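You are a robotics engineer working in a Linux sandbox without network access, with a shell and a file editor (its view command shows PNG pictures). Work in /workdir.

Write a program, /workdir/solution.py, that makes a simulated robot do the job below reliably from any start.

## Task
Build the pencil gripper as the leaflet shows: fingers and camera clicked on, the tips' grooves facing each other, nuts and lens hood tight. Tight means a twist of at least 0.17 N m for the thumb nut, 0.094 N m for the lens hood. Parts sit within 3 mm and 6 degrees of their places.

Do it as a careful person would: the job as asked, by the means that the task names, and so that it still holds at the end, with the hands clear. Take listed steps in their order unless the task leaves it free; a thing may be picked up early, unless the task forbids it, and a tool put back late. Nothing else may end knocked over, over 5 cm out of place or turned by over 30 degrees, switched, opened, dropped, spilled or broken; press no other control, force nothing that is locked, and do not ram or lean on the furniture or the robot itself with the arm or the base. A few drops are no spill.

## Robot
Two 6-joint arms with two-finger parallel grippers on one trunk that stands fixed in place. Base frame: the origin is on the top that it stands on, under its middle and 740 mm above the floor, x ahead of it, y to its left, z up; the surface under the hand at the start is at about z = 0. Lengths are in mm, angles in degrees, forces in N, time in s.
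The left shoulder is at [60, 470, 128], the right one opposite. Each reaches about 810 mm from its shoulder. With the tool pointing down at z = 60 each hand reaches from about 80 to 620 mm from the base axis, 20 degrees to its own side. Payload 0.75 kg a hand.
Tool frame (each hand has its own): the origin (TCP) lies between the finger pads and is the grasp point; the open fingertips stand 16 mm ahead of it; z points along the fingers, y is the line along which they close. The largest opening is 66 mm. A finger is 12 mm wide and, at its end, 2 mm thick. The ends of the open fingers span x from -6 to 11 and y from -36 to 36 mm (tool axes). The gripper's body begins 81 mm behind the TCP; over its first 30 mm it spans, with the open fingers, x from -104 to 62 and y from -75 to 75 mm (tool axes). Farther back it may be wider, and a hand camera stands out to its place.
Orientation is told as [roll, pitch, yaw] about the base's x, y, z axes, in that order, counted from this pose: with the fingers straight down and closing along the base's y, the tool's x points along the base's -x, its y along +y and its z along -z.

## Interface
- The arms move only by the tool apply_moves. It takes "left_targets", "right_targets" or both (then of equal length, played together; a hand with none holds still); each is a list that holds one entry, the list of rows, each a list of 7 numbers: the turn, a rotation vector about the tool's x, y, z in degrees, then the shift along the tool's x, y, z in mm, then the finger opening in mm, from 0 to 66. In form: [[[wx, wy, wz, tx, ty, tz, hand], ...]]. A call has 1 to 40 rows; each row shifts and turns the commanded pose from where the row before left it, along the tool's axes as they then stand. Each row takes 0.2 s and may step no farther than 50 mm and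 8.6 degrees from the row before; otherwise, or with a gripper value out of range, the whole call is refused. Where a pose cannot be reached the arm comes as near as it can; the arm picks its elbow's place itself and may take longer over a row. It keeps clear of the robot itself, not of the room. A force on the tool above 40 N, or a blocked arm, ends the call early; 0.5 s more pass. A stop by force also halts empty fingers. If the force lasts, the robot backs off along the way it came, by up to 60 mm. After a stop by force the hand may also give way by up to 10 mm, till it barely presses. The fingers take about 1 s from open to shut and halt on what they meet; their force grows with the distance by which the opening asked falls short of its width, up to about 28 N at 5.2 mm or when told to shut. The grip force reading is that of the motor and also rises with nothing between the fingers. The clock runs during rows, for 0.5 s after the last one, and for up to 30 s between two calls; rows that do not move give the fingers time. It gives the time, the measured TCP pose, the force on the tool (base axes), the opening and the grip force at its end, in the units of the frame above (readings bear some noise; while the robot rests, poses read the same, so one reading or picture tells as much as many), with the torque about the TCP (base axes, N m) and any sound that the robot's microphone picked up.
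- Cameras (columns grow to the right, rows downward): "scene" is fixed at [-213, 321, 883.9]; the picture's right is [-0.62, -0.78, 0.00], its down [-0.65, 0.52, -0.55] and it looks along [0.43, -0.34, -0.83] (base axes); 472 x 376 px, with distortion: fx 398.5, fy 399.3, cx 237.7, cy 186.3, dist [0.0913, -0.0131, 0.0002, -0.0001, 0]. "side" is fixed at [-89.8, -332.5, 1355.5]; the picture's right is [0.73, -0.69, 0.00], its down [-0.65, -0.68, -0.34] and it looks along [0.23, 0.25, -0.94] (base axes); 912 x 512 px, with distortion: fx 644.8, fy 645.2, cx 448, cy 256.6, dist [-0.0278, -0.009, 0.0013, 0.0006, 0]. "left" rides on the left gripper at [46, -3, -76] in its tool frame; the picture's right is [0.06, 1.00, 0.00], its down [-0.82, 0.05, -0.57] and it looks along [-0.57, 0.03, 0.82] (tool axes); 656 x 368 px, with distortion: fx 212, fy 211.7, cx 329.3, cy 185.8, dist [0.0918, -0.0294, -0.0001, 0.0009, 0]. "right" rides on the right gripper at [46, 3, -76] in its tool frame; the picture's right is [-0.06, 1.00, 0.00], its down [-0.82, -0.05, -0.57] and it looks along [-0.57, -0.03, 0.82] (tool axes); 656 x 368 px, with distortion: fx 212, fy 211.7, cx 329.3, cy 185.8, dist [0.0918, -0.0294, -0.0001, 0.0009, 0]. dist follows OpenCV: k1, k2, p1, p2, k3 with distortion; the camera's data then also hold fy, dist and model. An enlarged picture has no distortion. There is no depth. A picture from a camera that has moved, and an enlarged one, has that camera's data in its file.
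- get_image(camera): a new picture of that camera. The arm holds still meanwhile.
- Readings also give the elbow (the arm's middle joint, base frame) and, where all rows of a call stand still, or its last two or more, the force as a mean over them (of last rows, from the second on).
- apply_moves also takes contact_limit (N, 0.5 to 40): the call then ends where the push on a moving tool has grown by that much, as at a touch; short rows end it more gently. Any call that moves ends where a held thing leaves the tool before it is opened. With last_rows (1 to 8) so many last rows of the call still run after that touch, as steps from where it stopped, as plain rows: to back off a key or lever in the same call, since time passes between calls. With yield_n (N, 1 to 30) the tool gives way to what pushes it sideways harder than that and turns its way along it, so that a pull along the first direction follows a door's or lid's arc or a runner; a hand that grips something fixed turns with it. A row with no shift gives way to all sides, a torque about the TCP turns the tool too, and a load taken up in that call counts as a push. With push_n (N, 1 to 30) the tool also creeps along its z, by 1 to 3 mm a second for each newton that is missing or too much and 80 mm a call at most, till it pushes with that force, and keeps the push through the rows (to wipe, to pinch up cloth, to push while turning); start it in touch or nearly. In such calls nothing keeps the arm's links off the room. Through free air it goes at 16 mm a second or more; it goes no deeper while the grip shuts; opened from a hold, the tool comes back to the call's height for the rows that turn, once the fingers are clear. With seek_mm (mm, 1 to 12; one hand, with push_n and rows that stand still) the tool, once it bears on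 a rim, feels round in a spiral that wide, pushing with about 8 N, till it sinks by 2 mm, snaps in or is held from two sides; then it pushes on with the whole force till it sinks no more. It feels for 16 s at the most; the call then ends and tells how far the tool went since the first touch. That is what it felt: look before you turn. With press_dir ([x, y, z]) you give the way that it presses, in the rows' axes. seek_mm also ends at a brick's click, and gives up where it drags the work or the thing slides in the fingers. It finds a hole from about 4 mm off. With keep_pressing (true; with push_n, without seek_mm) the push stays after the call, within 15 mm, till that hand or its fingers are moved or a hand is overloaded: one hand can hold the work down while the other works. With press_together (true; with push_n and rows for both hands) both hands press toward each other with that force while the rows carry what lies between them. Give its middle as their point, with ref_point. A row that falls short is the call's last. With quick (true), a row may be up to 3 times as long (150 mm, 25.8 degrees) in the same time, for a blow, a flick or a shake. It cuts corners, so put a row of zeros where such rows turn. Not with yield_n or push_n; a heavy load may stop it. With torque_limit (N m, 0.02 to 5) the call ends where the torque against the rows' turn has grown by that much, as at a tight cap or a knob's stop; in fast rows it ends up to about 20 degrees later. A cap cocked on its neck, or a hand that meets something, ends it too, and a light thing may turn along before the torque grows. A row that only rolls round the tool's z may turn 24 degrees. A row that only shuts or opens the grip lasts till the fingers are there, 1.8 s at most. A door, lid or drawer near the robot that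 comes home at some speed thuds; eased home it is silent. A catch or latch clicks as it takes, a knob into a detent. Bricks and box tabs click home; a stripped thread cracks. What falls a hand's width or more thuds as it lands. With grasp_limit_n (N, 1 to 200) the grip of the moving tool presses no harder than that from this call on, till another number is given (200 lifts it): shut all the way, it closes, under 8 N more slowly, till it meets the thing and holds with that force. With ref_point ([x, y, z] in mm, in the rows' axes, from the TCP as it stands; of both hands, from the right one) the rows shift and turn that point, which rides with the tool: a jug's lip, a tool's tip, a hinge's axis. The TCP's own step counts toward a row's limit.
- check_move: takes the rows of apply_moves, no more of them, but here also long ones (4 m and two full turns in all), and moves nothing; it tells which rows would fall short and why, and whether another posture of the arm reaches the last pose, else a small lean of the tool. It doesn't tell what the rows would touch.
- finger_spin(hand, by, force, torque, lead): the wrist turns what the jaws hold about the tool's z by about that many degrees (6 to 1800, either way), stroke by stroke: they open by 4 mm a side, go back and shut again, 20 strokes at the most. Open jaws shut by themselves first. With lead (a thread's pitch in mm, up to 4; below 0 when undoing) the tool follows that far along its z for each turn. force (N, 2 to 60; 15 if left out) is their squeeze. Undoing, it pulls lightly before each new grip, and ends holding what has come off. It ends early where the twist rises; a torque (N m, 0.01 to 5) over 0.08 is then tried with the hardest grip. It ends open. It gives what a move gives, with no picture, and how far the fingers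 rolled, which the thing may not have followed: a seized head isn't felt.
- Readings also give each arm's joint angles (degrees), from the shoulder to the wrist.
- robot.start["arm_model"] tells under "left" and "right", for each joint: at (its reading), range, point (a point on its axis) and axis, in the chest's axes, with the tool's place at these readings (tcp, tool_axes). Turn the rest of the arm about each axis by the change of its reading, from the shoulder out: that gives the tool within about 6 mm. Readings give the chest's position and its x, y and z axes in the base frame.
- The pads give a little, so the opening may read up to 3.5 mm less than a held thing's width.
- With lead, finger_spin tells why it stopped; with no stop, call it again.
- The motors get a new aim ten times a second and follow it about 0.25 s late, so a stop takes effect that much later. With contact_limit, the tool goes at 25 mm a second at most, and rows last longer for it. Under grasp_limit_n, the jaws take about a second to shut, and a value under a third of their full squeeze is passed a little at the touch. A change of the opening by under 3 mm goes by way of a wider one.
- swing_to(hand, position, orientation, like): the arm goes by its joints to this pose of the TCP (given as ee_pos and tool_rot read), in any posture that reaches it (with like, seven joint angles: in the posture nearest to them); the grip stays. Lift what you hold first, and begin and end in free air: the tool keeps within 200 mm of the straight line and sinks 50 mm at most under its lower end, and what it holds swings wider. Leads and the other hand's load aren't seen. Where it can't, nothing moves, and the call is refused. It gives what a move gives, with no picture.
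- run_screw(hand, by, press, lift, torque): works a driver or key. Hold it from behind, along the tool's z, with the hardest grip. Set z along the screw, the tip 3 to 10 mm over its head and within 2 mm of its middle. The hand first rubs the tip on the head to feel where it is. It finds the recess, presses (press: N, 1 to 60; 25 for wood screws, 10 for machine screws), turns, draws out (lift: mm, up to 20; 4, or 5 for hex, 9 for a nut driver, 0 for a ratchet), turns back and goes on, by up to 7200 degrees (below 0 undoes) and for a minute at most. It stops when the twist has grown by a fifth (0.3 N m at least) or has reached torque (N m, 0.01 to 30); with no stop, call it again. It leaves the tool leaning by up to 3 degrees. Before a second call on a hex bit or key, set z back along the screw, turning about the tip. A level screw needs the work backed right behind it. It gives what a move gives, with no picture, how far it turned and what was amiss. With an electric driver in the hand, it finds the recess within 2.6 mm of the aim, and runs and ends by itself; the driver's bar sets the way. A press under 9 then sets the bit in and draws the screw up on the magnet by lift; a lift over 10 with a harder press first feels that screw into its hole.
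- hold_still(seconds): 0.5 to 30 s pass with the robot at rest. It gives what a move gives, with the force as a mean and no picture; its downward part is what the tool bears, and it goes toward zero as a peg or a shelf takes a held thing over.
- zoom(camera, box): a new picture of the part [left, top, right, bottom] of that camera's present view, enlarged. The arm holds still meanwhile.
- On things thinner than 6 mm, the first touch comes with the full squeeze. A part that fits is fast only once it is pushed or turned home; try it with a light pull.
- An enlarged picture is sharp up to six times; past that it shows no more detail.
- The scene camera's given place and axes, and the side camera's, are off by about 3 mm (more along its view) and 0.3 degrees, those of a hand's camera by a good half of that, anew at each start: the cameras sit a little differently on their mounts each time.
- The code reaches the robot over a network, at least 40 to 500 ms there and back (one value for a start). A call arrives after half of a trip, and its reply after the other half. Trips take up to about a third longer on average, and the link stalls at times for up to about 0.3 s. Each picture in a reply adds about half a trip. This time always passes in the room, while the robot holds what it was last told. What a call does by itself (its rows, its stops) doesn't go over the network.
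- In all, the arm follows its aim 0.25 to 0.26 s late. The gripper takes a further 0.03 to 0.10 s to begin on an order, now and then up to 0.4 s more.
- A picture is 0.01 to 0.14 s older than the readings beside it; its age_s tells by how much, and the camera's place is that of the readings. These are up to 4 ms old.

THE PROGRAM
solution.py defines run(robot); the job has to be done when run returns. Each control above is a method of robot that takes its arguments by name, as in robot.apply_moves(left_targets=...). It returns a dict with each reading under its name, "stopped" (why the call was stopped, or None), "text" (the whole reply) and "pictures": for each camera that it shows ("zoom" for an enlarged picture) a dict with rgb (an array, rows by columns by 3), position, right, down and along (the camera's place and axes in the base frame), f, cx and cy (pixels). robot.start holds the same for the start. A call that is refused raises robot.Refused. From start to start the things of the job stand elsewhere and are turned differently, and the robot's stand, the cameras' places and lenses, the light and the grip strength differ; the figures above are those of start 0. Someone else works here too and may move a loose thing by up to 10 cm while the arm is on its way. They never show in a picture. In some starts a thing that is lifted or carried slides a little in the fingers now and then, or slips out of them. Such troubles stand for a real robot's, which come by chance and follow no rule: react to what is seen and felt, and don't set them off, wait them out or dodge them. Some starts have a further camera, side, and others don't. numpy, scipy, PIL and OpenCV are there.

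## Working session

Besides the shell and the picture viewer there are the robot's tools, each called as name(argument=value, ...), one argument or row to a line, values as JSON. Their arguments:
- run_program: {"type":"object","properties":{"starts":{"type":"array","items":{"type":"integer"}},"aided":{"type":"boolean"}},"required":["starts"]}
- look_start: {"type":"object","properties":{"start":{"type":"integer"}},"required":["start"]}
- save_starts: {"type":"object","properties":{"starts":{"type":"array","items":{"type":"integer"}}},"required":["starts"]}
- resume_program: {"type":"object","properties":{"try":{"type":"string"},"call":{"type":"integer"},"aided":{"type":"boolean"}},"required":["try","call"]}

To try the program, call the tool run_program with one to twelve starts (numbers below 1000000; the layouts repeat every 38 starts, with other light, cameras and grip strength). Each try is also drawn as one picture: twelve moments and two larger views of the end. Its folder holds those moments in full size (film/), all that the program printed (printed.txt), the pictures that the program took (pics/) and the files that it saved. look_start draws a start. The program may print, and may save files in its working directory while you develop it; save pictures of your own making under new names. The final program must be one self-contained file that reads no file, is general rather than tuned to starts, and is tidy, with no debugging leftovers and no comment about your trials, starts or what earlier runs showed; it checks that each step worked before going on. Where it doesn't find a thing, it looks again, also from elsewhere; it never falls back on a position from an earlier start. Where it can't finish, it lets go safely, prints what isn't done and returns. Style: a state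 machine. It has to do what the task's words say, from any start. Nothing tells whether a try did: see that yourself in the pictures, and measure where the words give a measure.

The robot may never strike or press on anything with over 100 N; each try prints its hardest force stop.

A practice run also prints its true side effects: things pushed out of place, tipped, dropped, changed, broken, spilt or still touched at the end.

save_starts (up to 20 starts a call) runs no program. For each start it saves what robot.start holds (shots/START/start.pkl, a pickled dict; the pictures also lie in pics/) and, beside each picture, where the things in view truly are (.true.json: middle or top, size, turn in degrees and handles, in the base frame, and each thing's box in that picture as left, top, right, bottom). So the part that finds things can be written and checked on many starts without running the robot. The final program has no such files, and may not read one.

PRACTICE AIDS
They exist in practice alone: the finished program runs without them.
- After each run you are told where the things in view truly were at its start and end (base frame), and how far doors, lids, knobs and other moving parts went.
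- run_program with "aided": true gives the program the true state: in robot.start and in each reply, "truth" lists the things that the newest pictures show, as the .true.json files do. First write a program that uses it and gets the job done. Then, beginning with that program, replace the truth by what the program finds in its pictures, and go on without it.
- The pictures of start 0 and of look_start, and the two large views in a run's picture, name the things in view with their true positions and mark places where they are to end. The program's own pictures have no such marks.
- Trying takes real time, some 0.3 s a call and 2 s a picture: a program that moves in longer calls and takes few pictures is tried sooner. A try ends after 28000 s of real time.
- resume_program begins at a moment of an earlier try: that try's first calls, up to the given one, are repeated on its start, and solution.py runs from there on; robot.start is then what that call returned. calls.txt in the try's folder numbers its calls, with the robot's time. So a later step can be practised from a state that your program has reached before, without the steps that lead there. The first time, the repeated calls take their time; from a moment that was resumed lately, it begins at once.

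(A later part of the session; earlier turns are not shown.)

```bash
cd /workdir/dev; cat p_parts.py p_sight.py
```

```text
from p_arm import *

# ---------------------------------------------------------------- the kit
# The axes of the base: x along its studs, y toward the camera post, z up. A part's origin is under its middle.

PLATE = rect(110, 56, corner=8)


def block(w, d, low, high, tint, x=0.0, y=0.0, **more):
    return solid(prism(rect(w, d, x, y), low, high), tint, **more)


def tube(outer, inner, low, high, tint, **more):
    return solid(prism(disc(outer), low, high), tint, [prism(disc(inner), low, high)], **more)


def plate(low, high, tint, openings, bore=6.7, rounding=0.45, **more):
    holes = [disc(bore, x, 0, 16) for x in (-46, 46)] + openings
    return solid(prism(PLATE, low, high), tint, [prism(hole, low, high) for hole in holes], rounding=rounding, **more)


def base_shape():
    return (block(150, 116, 0, 7.5, 'black', y=8, rounding=0.5, weight=0.25)
            + solid(prism(disc(40, sides=12), 7.5, 22), 'metal', weight=0)
            + solid(prism(PLATE, 21.7, 28), 'metal', rounding=0.45)
            + block(25.9, 33, 21.7, 27.8, 'metal', y=44.5, rounding=0.45)
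            + solid(tenon(10.05, 10.05, 0, 48.1, 27.8, 43.9, 1.5, 2.35), 'metal')
            + solid(prism(rect(36.7, 36.7), 28, 32.8), 'black', [prism(rect(31.3, 31.3), 28, 32.8)], rounding=0.3)
            + block(9.05, 42.8, 28, 35.7, 'white', x=28, pockets=[prism(rect(3.2, 37, 28), 29, 35.7)])
            + sum(solid(pin(5.75, x, 28, 93.1, 0.85, 1.6), 'metal') for x in (-46.05, 46.05))
            + sum(solid(prism(disc(9, x, y, 12), 7.5, 9), 'metal', foot=0) for x in (-64.1, 64.1) for y in (-40.05, 40.05)))


def board_shape():
    return block(2.5, 36, 0, 26, 'green') + sum(
        block(1.5, 10, 9, 22, 'black', x=2 * k, y=-7 * k) + block(1.8, 9.9, 12.8, 16.9, 'metal', x=2.15 * k, y=8 * k)
        for k in (-1, 1))


def motor_shape():
    return (block(29.8, 29.8, 0, 6.2, 'metal', rounding=1.2, top=0) + block(29.8, 29.8, 6.2, 23.8, 'black', rounding=1.2)
            + block(29.8, 29.8, 23.8, 30.3, 'metal', rounding=1.2, foot=0) + solid(pin(5.8, 0, 30.3, 56, 1.4, 2.3), 'metal'))


def guide_shape():
    return (plate(0, 5, 'blue', [disc(8, sides=16)], top=0)
            + plate(5, 16, 'blue', [rect(76.3, 48.4)], foot=0)
            + sum(block(21, 18.75, 5, 14.9, 'blue', x=x, rounding=0.45) for x in (-27.7, 27.7)))


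def pinion_shape():
    tooth = [(9.2, -1.1), (11.85, -1.1), (13.75, -0.48), (13.75, 0.48), (11.85, 1.1), (9.2, 1.1)]
    teeth = np.concatenate([tooth @ rot((0, 0, angle * DEG))[:2, :2].T for angle in range(15, 360, 30)])
    return solid(prism(teeth, 0, 10), 'brass', [prism(disc(7), 0, 10)])


def jaw_shape():
    tooth = [(-2.02, -2.22), (-0.54, -6.6), (0.54, -6.6), (2.02, -2.22)]
    teeth = [(x + 2 * np.pi * k, y) for k in range(-4, 5) for x, y in tooth]
    return (solid(prism(np.array([(-32, 6.5), (-32, -2.22), *teeth, (32, -2.22), (32, 6.5)]), 0, 9.9), 'grey')
            + solid(tenon(12, 9, -16, 2.1, 9.9, 34, 1.45, 2.35), 'grey'))


def finger_shape():
    return (block(18.75, 15.7, 0, 16.7, 'white', y=10, rounding=0.65) + block(12, 19.1, 0, 16.7, 'white', y=-7.3, rounding=0.65)
            + solid(tenon(8, 12, 0, -8.95, 16.7, 52, 1.45, 2.25), 'white'))


def tip_shape():
    head = np.array([(-7.35, 15.7), (7.35, 15.7), (7.35, 19.15), (4.2, 23), (7.35, 26.9), (7.35, 30), (-2.1, 30), (-7.35, 23.9)])
    return (block(14.4, 18.1, 0, 15.7, 'red', rounding=0.6, top=0)
            + solid([np.insert(head, 1, y, axis=1) for y in (9.2, -9.2)], 'red', rounding=0.3))


class Kind:
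    """A sort of thing. It looks the same again after a turn of period degrees (0: it is round), and, if it flips, upside down.
    A grip is the point between the finger ends, the turn of their closing line from y, and the width there.
    It comes upright, on its rest if it has one; tipped over, one of its downs points at the table.
    tight is the twist in N m that a threaded part needs."""

    def __init__(self, name, shape, period, grips=(), downs=(), flips=False, rest=None, tight=0.0):
        self.name, self.shape, self.period, self.grips = name, shape, period, grips
        self.rest, self.tight, self.threaded = rest, tight, tight > 0
        self.tints = [shape.tints[0]] + (rest.tints if rest else [])
        self.low, self.high = shape.corners().min(0), shape.corners().max(0)
        self.centre, self.radius = (self.low + self.high) / 2, norm(self.high - self.low) / 2
        self.turns = [at(yaw=angle) for angle in range(0, 360, period or 15)]
        self.likes = self.turns + [pose(2 * self.centre) @ DOWN @ turn for turn in self.turns if flips]
        tips = [aligning(down, (0, 0, -1)) for down in downs]
        self.lays = [at(z=-rest.low[2] if rest else 0)] + [at(z=-carry(T, shape.corners())[:, 2].min()) @ T for T in tips]

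    def shape_at(self, lay):
        return self.shape + self.rest.shape if self.rest and lay is self.lays[0] else self.shape


HOLDER = Kind('board holder', block(40.1, 56, -5, 7.65, 'wood', rounding=0.45), 180)
STAND = Kind('cover stand', block(70.1, 40.3, -12, 0, 'wood'), 180)
PEDESTAL = Kind('pedestal', solid(prism(disc(222, sides=8) @ rot((0, 0, np.pi / 8))[:2, :2], 0, 12), 'black')
                + solid(prism(disc(150, sides=12), 12, 170), 'black'), 360)
POLE = Kind('pole', solid(prism(disc(116, sides=12), 0, 45), 'grey') + block(76, 76, 45, 85, 'black')
            + sum(block(56, 56, z, z + 100, 'black') for z in range(85, 585, 100)), 360)
BASE = Kind('base', base_shape(), 360)
BOARD = Kind('driver board', board_shape(), 180, [((0, 0, 12), 0, 36), ((3.6, 0, 12), 0, 36)], [(1, 0, 0)], rest=HOLDER)
MOTOR = Kind('motor', motor_shape(), 90, [((0, 0, 14), 0, 29.8)], [(1, 0, 0)])
RING = Kind('light ring', plate(0, 8, 'mint', [rect(76, 48.1)], 6.4), 180, [((0, 0, 2.4), 0, 56)], flips=True)
SHELL = Kind('motor shell', plate(0, 24, 'black', [rect(76.1, 48.1)], 6.9), 180, [((0, 0, 10), 0, 56)], [(1, 0, 0), (0, 1, 0)], True)
GUIDE = Kind('jaw guide', guide_shape(), 180, [((0, 0, 4), 0, 56)], [(1, 0, 0), (0, 1, 0), (0, 0, 1)])
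PINION = Kind('pinion', pinion_shape(), 30, [((0, 0, 3), 0, 26.8)], [(1, 0, 0)], True)
JAW = Kind('toothed jaw', jaw_shape(), 360, [((-16, 2.1, 16), 0, 9), ((-16, 2.1, 16), 90, 12), ((-16, -0.2, 16), 90, 12)],
           [(0, 1, 0), (0, -1, 0.1)])
COVER = Kind('slotted cover', plate(0, 6, 'metal', [rect(57.8, 10.6, 0, y) for y in (-19.1, 19.1)] + [disc(16.75)], 6.8, 0.3),
             180, [((0, 0, -1.5), 0, 56), ((0, 0, 2.2), 0, 56)], [(0, 0, -1)], True, STAND)
BEARING = Kind('ball bearing', tube(15.5, 7.15, 0, 9.5, 'metal', rounding=0.5) + tube(13.7, 9.65, 9.5, 9.55, 'red', foot=0)
               + tube(13.7, 9.65, -0.05, 0, 'red', top=0), 0, [((0, 0, 5), 0, 15.5)], [(1, 0, 0)], True)
NUT = Kind('thumb nut', solid(prism(disc(13.7), 0, 12.15), 'brass') + tube(23.7, 6.6, 12.15, 24, 'brass'), 0,
           [((0, 0, 11), 0, 23.7)], [(1, 0, 0), (0.93, 0, -0.38), (0, 0, 1)], tight=0.17)
FINGER = Kind('gripper finger', finger_shape(), 360,
              [((0, 10, 6), 90, 18.75), ((0, -8.95, 24), 90, 8), ((0, -8.95, 24), 0, 12), ((0, 0.5, 5), 0, 34.7)],
              [(0.98, -0.17, 0.07), (-0.98, -0.17, 0.07), (0, 1, 0), (0, -1, 0), (0, 0.85, 0.53)])
TIP = Kind('grooved tip', tip_shape(), 360, [((0, 0, 10), 0, 18.3), ((0, 0, 7), 90, 14.6), ((0, 0, 19), 90, 14.7)],
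           [(1, 0, 0), (-1, 0, 0), (0, 1, 0), (0, -1, 0)])
POST = Kind('camera post', block(18.75, 18.75, 0, 40, 'orange', rounding=1.05) + solid(tenon(8.95, 8.95, 0, 0, 40, 49, 1.45, 2.2), 'orange'),
            90, [((0, 0, 26), 0, 18.75)], [(1, 0, 0)])
CAMERA = Kind('camera', solid(prism(rect(28.05, 28.05, corner=4.25), 0, 23.9), 'grey', rounding=0.25)
              + solid(pin(11.45, 0, 23.9, 30.7, 0.9, 1.2), 'black'), 90, [((0, 0, 11), 0, 28)], [(1, 0, 0), (0.6, 0, 0.8), (0, 0, 1)])
HOOD = Kind('lens hood', tube(21.8, 12.45, 0, 13.9, 'black'), 0, [((0, 0, 3.5), 0, 21.8)], [(1, 0, 0)], True, tight=0.094)
PLATES, SLIDING = (RING, SHELL, GUIDE, COVER), (JAW, FINGER, TIP)


class Step:
    """A part's seat on the base. It first meets what takes it entry mm above that, and comes to bear bears mm above it.
    What takes it is the part of step on, or the base. lead is the point of the part that has to be placed best,
    to within play mm. The finger ends may meet the assembly over the last sink mm.
    free is the doubt that a part's way to slide or turn adds, slack how far it may seem to be off its seat."""

    def __init__(self, kind, seat, entry, on=None, lead=(0, 0, 0), play=0.5, bears=0.0, sink=0.0, clicks=False):
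        self.kind, self.seat, self.entry, self.on, self.lead = kind, seat, entry, on, np.array(lead, float)
        self.play, self.bears, self.sink, self.clicks = play, bears, sink, clicks
        self.hover, self.fastens = entry + 10 + 0.3 * kind.radius, clicks or kind.threaded
        slides, turns = kind in SLIDING, kind.period < 90
        self.free = spread((1.5 * slides, 0, 0), (0, 0, 6 * (kind is PINION)))
        self.slack = np.r_[7 if slides and kind is not TIP else 2.2, 2.2, 2.5, np.array([5.5, 5.5, 180 if turns else 5]) * DEG]


STEPS = [Step(BOARD, at(28, 0, 28), 7.7, play=0.3),
         Step(MOTOR, at(0, 0, 28), 4.8, play=0.4),
         Step(RING, at(0, 0, 28), 65.1, play=0.4),
         Step(SHELL, at(0, 0, 36), 57.1),
         Step(GUIDE, at(0, 0, 60), 33.1),
         Step(PINION, at(0, 0, 65), 19, on=1),
         Step(JAW, at(0, 16.9, 65), 11, on=4, play=0.35),
         Step(JAW, at(0, -16.9, 65, 180), 11, on=4, play=0.35),
         Step(COVER, at(0, 0, 76), 23, bears=2.5, sink=2.5),
         Step(BEARING, at(0, 0, 75), 9, on=1, play=0.35, bears=3.5, sink=3),
         Step(NUT, at(-46, 0, 82), 11.1, bears=6),
         Step(NUT, at(46, 0, 82), 11.1, bears=6),
         Step(FINGER, at(-16, 9, 87), 12, on=6, lead=(0, 10, 0), bears=1, clicks=True),
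         Step(FINGER, at(16, -9, 87, 180), 12, on=7, lead=(0, 10, 0), bears=1, clicks=True),
         Step(TIP, at(-16, 0, 123), 16, on=12),
         Step(TIP, at(16, 0, 123, 180), 16, on=13),
         Step(POST, at(0, 48.1, 28), 15.9),
         Step(CAMERA, at(0, 48.1, 68.6), 8.4, on=16, bears=1, clicks=True),
         Step(HOOD, at(0, 48.1, 92.5), 6.8, on=17, bears=3)]
KINDS = [BASE, *dict.fromkeys(step.kind for step in STEPS)]


# ---------------------------------------------------------------- the gripper

def finger_rings(levels):
    return [ring(rect(front - back, outer - inner, (front + back) / 2, (inner + outer) / 2), z)
            for z, back, front, inner, outer in levels]


FINGER_END = solid(finger_rings([(-30, -17.4, 17.55, 4.35, 22.35), (16, -1.37, 8.63, -0.1, 1.55)]), 'black', foot=0)
FINGER_ROOT = solid(finger_rings([(-70, -22, 27, 4, 32), (-52, -26, 31, 4, 34), (-44, -23, 28.5, 4, 34),
                                  (-38, -20, 24, 4, 32), (-30, -17, 15, 4, 24)]), 'black', weight=0)
PADS = pose((3, 0, 12))


def both_fingers(shape, width):
    one = shape.placed(at(y=width / 2))
    return one + one.placed(np.diag([1.0, -1, 1, 1]))
from p_parts import *

# ---------------------------------------------------------------- looking

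LENS, SIGHT, STRIP = np.array([46.6, 0, -75.9]), unit(np.array([-0.155, 0, 1])), (1320, 351)
FOUND, CLEAR, SURE = 0.45, 0.58, 0.7


class Thing(Frame):
    """A frame with the shape of its kind; while it stands as it came, its rest belongs to that.
    A loose thing that doesn't lie on the table alone is propped."""

    def __init__(self, estimate, kind, parent, local, doubt):
        super().__init__(estimate, parent, local, doubt)
        self.kind, self.resting, self.held, self.propped = kind, False, False, False
        self.score, self.relief = 0.0, None

    def shape(self):
        return self.kind.shape + self.kind.rest.shape if self.resting else self.kind.shape

    def put_down(self, parent, local, doubt, propped=False):
        self.held, self.propped = False, propped
        self.put(parent, local, doubt)

    def corners(self):
        return carry(self.pose(), self.shape().corners())

    def middle(self):
        return carry(self.pose(), self.kind.centre)

    def holds(self, point, margin):
        """Whether the point lies over or under the thing, or within the margin of that."""
        return cv2.pointPolygonTest(cv2.convexHull(self.corners()[:, :2].astype(np.float32)), tuple(point[:2]), True) > -margin


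# Each tint's brightness (as a logarithm), redness and blueness against the table's colour: mean and scatter.
TINTS = {'table': ((-0.2, 0.0, 0.0), (0.45, 0.08, 0.08)), 'white': ((0.25, 0.05, -0.08), (0.3, 0.1, 0.1)),
         'black': ((-1.8, 0.06, -0.08), (0.55, 0.17, 0.17)), 'grey': ((-0.6, 0.03, -0.01), (0.7, 0.1, 0.1)),
         'metal': ((-0.2, 0.04, -0.03), (0.9, 0.1, 0.1)), 'brass': ((-0.6, 0.5, -1.0), (0.95, 0.26, 0.22)),
         'wood': ((-0.3, 0.4, -0.62), (0.7, 0.17, 0.15)), 'red': ((-0.7, 1.55, -0.85), (0.7, 0.4, 0.25)),
         'orange': ((-0.4, 1.07, -1.1), (0.6, 0.2, 0.2)), 'blue': ((-0.65, -0.45, 1.0), (0.8, 0.15, 0.35)),
         'mint': ((-0.1, -0.9, -0.06), (0.6, 0.35, 0.15)), 'green': ((-1.2, -0.5, -0.55), (0.8, 0.4, 0.25))}


def likeness(colours, tint):
    mean, scatter = TINTS[tint]
    return (1 / (1 + ((((colours - mean) / scatter) ** 2).sum(-1) / 5) ** 3)).astype(np.float32)


def trial_twists(picture, shape, T, doubt, step, period):
    """Twists that cover the doubt of the pose as far as shifts within the picture don't, step pixels apart;
    also the twist for a shift of a pixel and how far such shifts may go."""
    corners = shape.corners()[::max(1, len(shape.corners()) // 40)]
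    slopes = np.stack([edge_slopes(picture, T, corners, np.tile(way, (len(corners), 1))) for way in np.eye(2)], 1)
    mean = slopes.mean(0)
    shifts = mean @ doubt @ mean.T
    per_pixel = doubt @ mean.T @ np.linalg.inv(shifts)
    values, axes = np.linalg.eigh(doubt - per_pixel @ mean @ doubt)
    rest = axes * np.sqrt(np.maximum(values, 0))
    _, sizes, ways = np.linalg.svd((slopes - mean).reshape(-1, 6) @ rest / np.sqrt(len(corners)), full_matrices=False)
    twists = np.zeros((1, 6))
    for size, way in zip(sizes[:2], ways):
        twist = rest @ way
        far = min(2.5, (period or 360) * DEG / 2 / max(abs(twist[5]), 1e-9))
        count = min(int(far * size / step + 0.5), 18)
        twists = (twists[:, None] + np.linspace(-far, far, 2 * count + 1)[:, None] * twist * (count > 0)).reshape(-1, 6)
    return twists, per_pixel, 3 * np.sqrt(np.linalg.eigvalsh(shifts).max())


def locate(picture, shape, T, doubt, screen, period=360):
    """The best fit of a shape that is expected at T before the camera."""
    middle = pose((shape.corners().min(0) + shape.corners().max(0)) / 2)
    centred, A = shape.placed(inv(middle)), adjoint(inv(middle))
    size = norm(centred.corners()).max() * picture.f / norm((T @ middle)[:3, 3])
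    shrink = int(np.clip(size / 35, 1, 4))
    twists, per_pixel, radius = trial_twists(picture, centred, T @ middle, A @ doubt @ A.T, 1.5 * shrink + 1, period)
    starts = [T]
    if radius > 6 or len(twists) > 1:
        found = []
        for twist in twists:
            trial = twisted(T @ middle, twist)
            for score, shift, _ in slide(picture, centred, trial, min(radius + 4, 260), screen, shrink):
                moved = twisted(T @ middle, twist + per_pixel @ shift)
                wanted = picture.project(trial[:3, 3]) + shift
                moved = shifted_in_view(picture, moved, wanted - picture.project(moved[:3, 3]))
                found.append((score - 0.03 * (norm(shift) / (radius + 4)) ** 2, moved @ inv(middle)))
        starts = [start for _, start in sorted(found, key=lambda each: -each[0])[:3]] or starts
    spacing = np.clip(size / 25, 2.5, 6)
    fits = [refine(picture, shape, start, T, doubt, screen, 3 + 2 * shrink, spacing) for start in starts]
    return max(fits, key=lambda fit: fit.quality)


class Eye:
    """A hand's camera: takes enlarged pictures of things and lets the estimate learn from them."""

    def __init__(self, cell, arm):
        self.cell, self.name, self.arm, self.frame = cell, arm.side, arm, arm.camera
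        self.data = cell.link.robot.start['pictures'][arm.side]
        self.plain, self.table = Picture(self.data), None

    def place(self, picture):
        """The pose of the camera of a picture that was just taken."""
        return self.frame.pose() @ picture.turn

    def pixels(self, points):
        """Where points of the base frame lie in the plain picture, lens and all."""
        seen = carry(inv(self.frame.pose()), points)
        rays = np.clip(seen[:, :2] / np.maximum(seen[:, 2:], 5), -1.6, 1.6)
        k, r2 = self.data['dist'], (rays ** 2).sum(1, keepdims=True)
        return rays * (1 + k[0] * r2 + k[1] * r2 ** 2) * self.plain.f + self.plain.centre

    def take(self, box=None):
        """A picture of the box, or the plain one."""
        if box is None:
            data = self.cell.link.call('get_image', camera=self.name)['pictures'][self.name]
        else:
            data = self.cell.link.call('zoom', camera=self.name, box=[float(side) for side in box])['pictures']['zoom']
        picture = Picture(data)
        read = self.arm.read_pose(self.arm.joints) @ self.arm.mount
        picture.turn = pose(turn=read[:3, :3].T @ picture.read[:3, :3])
        self.arm.age()
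        return picture

    def aim(self, points, margin, most=5.0):
        """An enlarged picture that holds the points with a margin in mm."""
        pixels, size = self.pixels(points), self.plain.size
        pad = margin * self.plain.f / norm(points - self.frame.pose()[:3, 3]).min() + 3
        low, high = np.clip(pixels.min(0) - pad, 0, size), np.clip(pixels.max(0) + pad, 0, size)
        half = size / 2 * np.clip(((high - low) / size).max(), 1 / most, 1)
        if half[0] > 0.36 * size[0]:
            return self.take()
        middle = np.clip((low + high) / 2, half, size - half)
        return self.take([*(middle - half), *(middle + half)])

    def panorama(self):
        """One sharp picture of the whole strip that the hand's camera sees clear of the fingers."""
        (width, height), f = STRIP, 760.0
        along = SIGHT @ self.arm.mount[:3, :3]
        turn = rot(unit(np.cross((0, 0, 1), along)) * np.arccos(along[2]))
        rays = np.dstack([*np.meshgrid(np.arange(width) - width / 2 + 0.5, np.arange(height) - height / 2 + 0.5),
                          np.full((height, width), f)]) @ turn.T
        total, weights = 0, 0
        for left in (20, 206, 392):
            tile = self.take([left, 0, left + 244, 137])
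            pixels = tile.project(rays @ tile.turn[:3, :3])
            weight = np.exp(np.minimum(pixels, tile.size - pixels).min(-1, keepdims=True).clip(-300, 60) / 8)
            total, weights = total + weight * tile.sample(pixels, tile.rgb), weights + weight
        picture = Picture(dict(rgb=(total / weights).astype(np.uint8), f=f, cx=width / 2, cy=height / 2, position=np.zeros(3),
                               right=turn[:, 0], down=turn[:, 1], along=turn[:, 2]))
        picture.turn = pose(turn=turn)
        return picture

    def screen(self, picture, but=()):
        """All that may hide a thing in the picture, in the camera's axes."""
        seen_from = inv(self.place(picture))
        shapes = [both_fingers(FINGER_END + FINGER_ROOT, self.arm.width).placed(seen_from @ self.arm.pose())]
        for thing in self.cell.things:
            centre = carry(seen_from @ thing.pose(), thing.kind.centre)
            if thing not in but and centre[2] > 10 and picture.inside(picture.project(centre), -1.5 * thing.kind.radius * picture.f / centre[2]):
                shapes.append(thing.shape().placed(seen_from @ thing.pose()))
        return sum(shapes)

    def floor(self, picture, frame, centre, radius):
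        """The least doubt of one sight, as the shapes are only known so well; most of it lies along the view."""
        ray = (inv(frame.pose()) @ self.frame.pose())[:3, 3] - centre
        doubt = spread(0.06 + 0.3 * norm(ray) / picture.f, 15 / radius)
        doubt[:3, :3] += np.outer(ray, ray) * (0.3 / radius) ** 2
        return adjoint(pose(centre)) @ doubt @ adjoint(pose(centre)).T

    def fit(self, picture, thing, turn=SAME, looser=0.0):
        T = inv(self.place(picture)) @ thing.pose() @ turn
        doubt = self.cell.estimate.doubt(self.frame, thing) + self.floor(picture, thing, thing.kind.centre, thing.kind.radius)
        A = adjoint(inv(turn))
        return locate(picture, thing.shape(), T, A @ (doubt + looser) @ A.T, self.screen(picture, [thing]), thing.kind.period)

    def refit(self, picture, thing, guesses, wild_guesses=()):
        """The fit where the thing is expected, unless a guess (turn, doubt) fits clearly better; then the thing is
        turned and loosened to that. The wild guesses are tried only while no fit is clear."""
        best, choice = self.fit(picture, thing), None
        for rank, guess in enumerate([*guesses, *wild_guesses]):
            if rank < len(guesses) or best.quality < CLEAR:
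                fit = self.fit(picture, thing, *guess)
                if fit.quality > max(best.quality + 0.05, FOUND) and fit.length > 0.5 * best.length:
                    best, choice = fit, guess
        if choice:
            A = adjoint(inv(choice[0]))
            thing.local = thing.local @ choice[0]
            thing.loosen(A @ choice[1] @ A.T)
        return best

    def accept(self, picture, frame, fit, centre, radius):
        floor = self.floor(picture, frame, centre, radius)
        self.cell.estimate.learn(self.frame, frame, picture.turn @ fit.T, fit.info, fit.pull, floor)

    def see(self, picture, thing, least=FOUND, fit=None):
        """Fits the thing to the picture and, if it shows there, learns from that."""
        fit = fit or self.fit(picture, thing)
        shown = fit.quality >= least and fit.length >= 80
        if shown:
            self.accept(picture, thing, fit, thing.kind.centre, thing.kind.radius)
        return shown

    def colours(self, picture, rgb):
        """Brightness, redness and blueness of colours of the picture, against the table in it."""
        def against(values, table):
            shares = (values + 4.0) / (table + 4.0)
            (r, g, b), mean = np.moveaxis(shares, -1, 0), shares.mean(-1)
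            return np.stack([np.log(mean), (r - g) / mean, (b - (r + g) / 2) / mean], -1)

        if picture.table is None:
            some = picture.rgb[::8, ::8].reshape(-1, 3)
            self.table = np.median(some, 0) if self.table is None else self.table
            bare = some[likeness(against(some, self.table), 'table') > 0.3]
            picture.table = np.median(bare, 0) if len(bare) > 0.1 * len(some) else self.table
        return against(rgb, picture.table)

    def rate(self, picture, shape, fit, screen, on_bare=True):
        """How well a fit bears out a thing: by its edges, by its tints, and by bare table round it."""
        seen = shape.placed(fit.T)
        corners = picture.project(seen.corners())
        step = max(2.0, np.ptp(corners, axis=0).max() / 30)
        low, high = corners.min(0) - 3 * step, corners.max(0) + 3 * step
        grid = np.dstack(np.meshgrid(*(np.arange(a, b, step) for a, b in zip(low, high))))
        pixels = grid.reshape(-1, 2)
        depth, face = seen.cast(picture.rays(pixels))
        shown = picture.inside(pixels) & (screen.cast(picture.rays(pixels))[0] >= depth)
        body = (face >= 0).reshape(grid.shape[:2]).astype(np.uint8)
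        around = (cv2.dilate(body, np.ones((7, 7))) > cv2.dilate(body, np.ones((3, 3)))).ravel() & shown
        colours = self.colours(picture, picture.sample(grid, picture.rgb).reshape(-1, 3))
        tints = sum(likeness(colours[shown & (face >= 0) & (seen.tints[face] == tint)], tint).sum() for tint in set(seen.tints))
        bare = likeness(colours[around], 'table').sum() / (around.sum() + 1) if on_bare else 1
        visible, needed = body.ravel()[shown].sum(), np.clip(50 / np.ptp(shape.corners(), axis=0).max(), 0.5, 0.9)
        return fit.quality * min(1, 1.3 * tints / (visible + 1)) * min(1, 0.3 + bare) * min(1, visible / body.sum() / needed) ** 2

    def in_view(self, picture, thing):
        """The share of the thing that lies within the picture and before all else."""
        points = carry(inv(self.place(picture)) @ thing.pose(), thing.kind.shape.corners())
        pixels = picture.project(points)
        shown = picture.inside(pixels)
        return (shown & (self.screen(picture, [thing]).cast(picture.rays(pixels))[0] > points[:, 2])).mean() if shown.any() else 0.0

    def recognise(self, picture, thing, fit=None):
        """Like see, for a loose thing, with its tints taken into account. Tells its score."""
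        fit = fit or self.fit(picture, thing)
        score = self.rate(picture, thing.shape(), fit, self.screen(picture, [thing]), not thing.propped)
        if score > FOUND:
            thing.score = max(thing.score, score)
            self.accept(picture, thing, fit, thing.kind.centre, thing.kind.radius)
        return score

    def see_fingers(self):
        """The fingers' outline tells how the camera sits on the hand."""
        arm, picture = self.arm, self.take([200, 95, 456, 239])
        T = inv(self.place(picture)) @ arm.pose()
        fit = locate(picture, both_fingers(FINGER_END, arm.width), T, self.cell.estimate.doubt(self.frame, arm.tool) + spread(0.1, 0.05),
                     both_fingers(FINGER_ROOT, arm.width).placed(T))
        if fit.quality > 0.4:
            self.accept(picture, arm.tool, fit, np.zeros(3), 100)


def on_table(T, shift, turn):
    """The doubt of a thing on the table; how one that has tipped over rests is less sure."""
    tipped = lean_of(T) > 1
    return spread([shift, shift, 0.05 + tipped], [0.05 + 3 * tipped, 0.05 + 3 * tipped, turn], pose(turn=T[:3, :3].T))


def in_hand(part, shift, turn):
    """The doubt of a part that may have slid and turned between the finger pads."""
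    return spread(np.array([1, 0.2, 1]) * shift, np.array([0.25, 1, 0.25]) * turn, inv(part.local) @ PADS)


def about(axes, turn):
    """The same turn, made about these axes."""
    return axes @ turn @ inv(axes)
```

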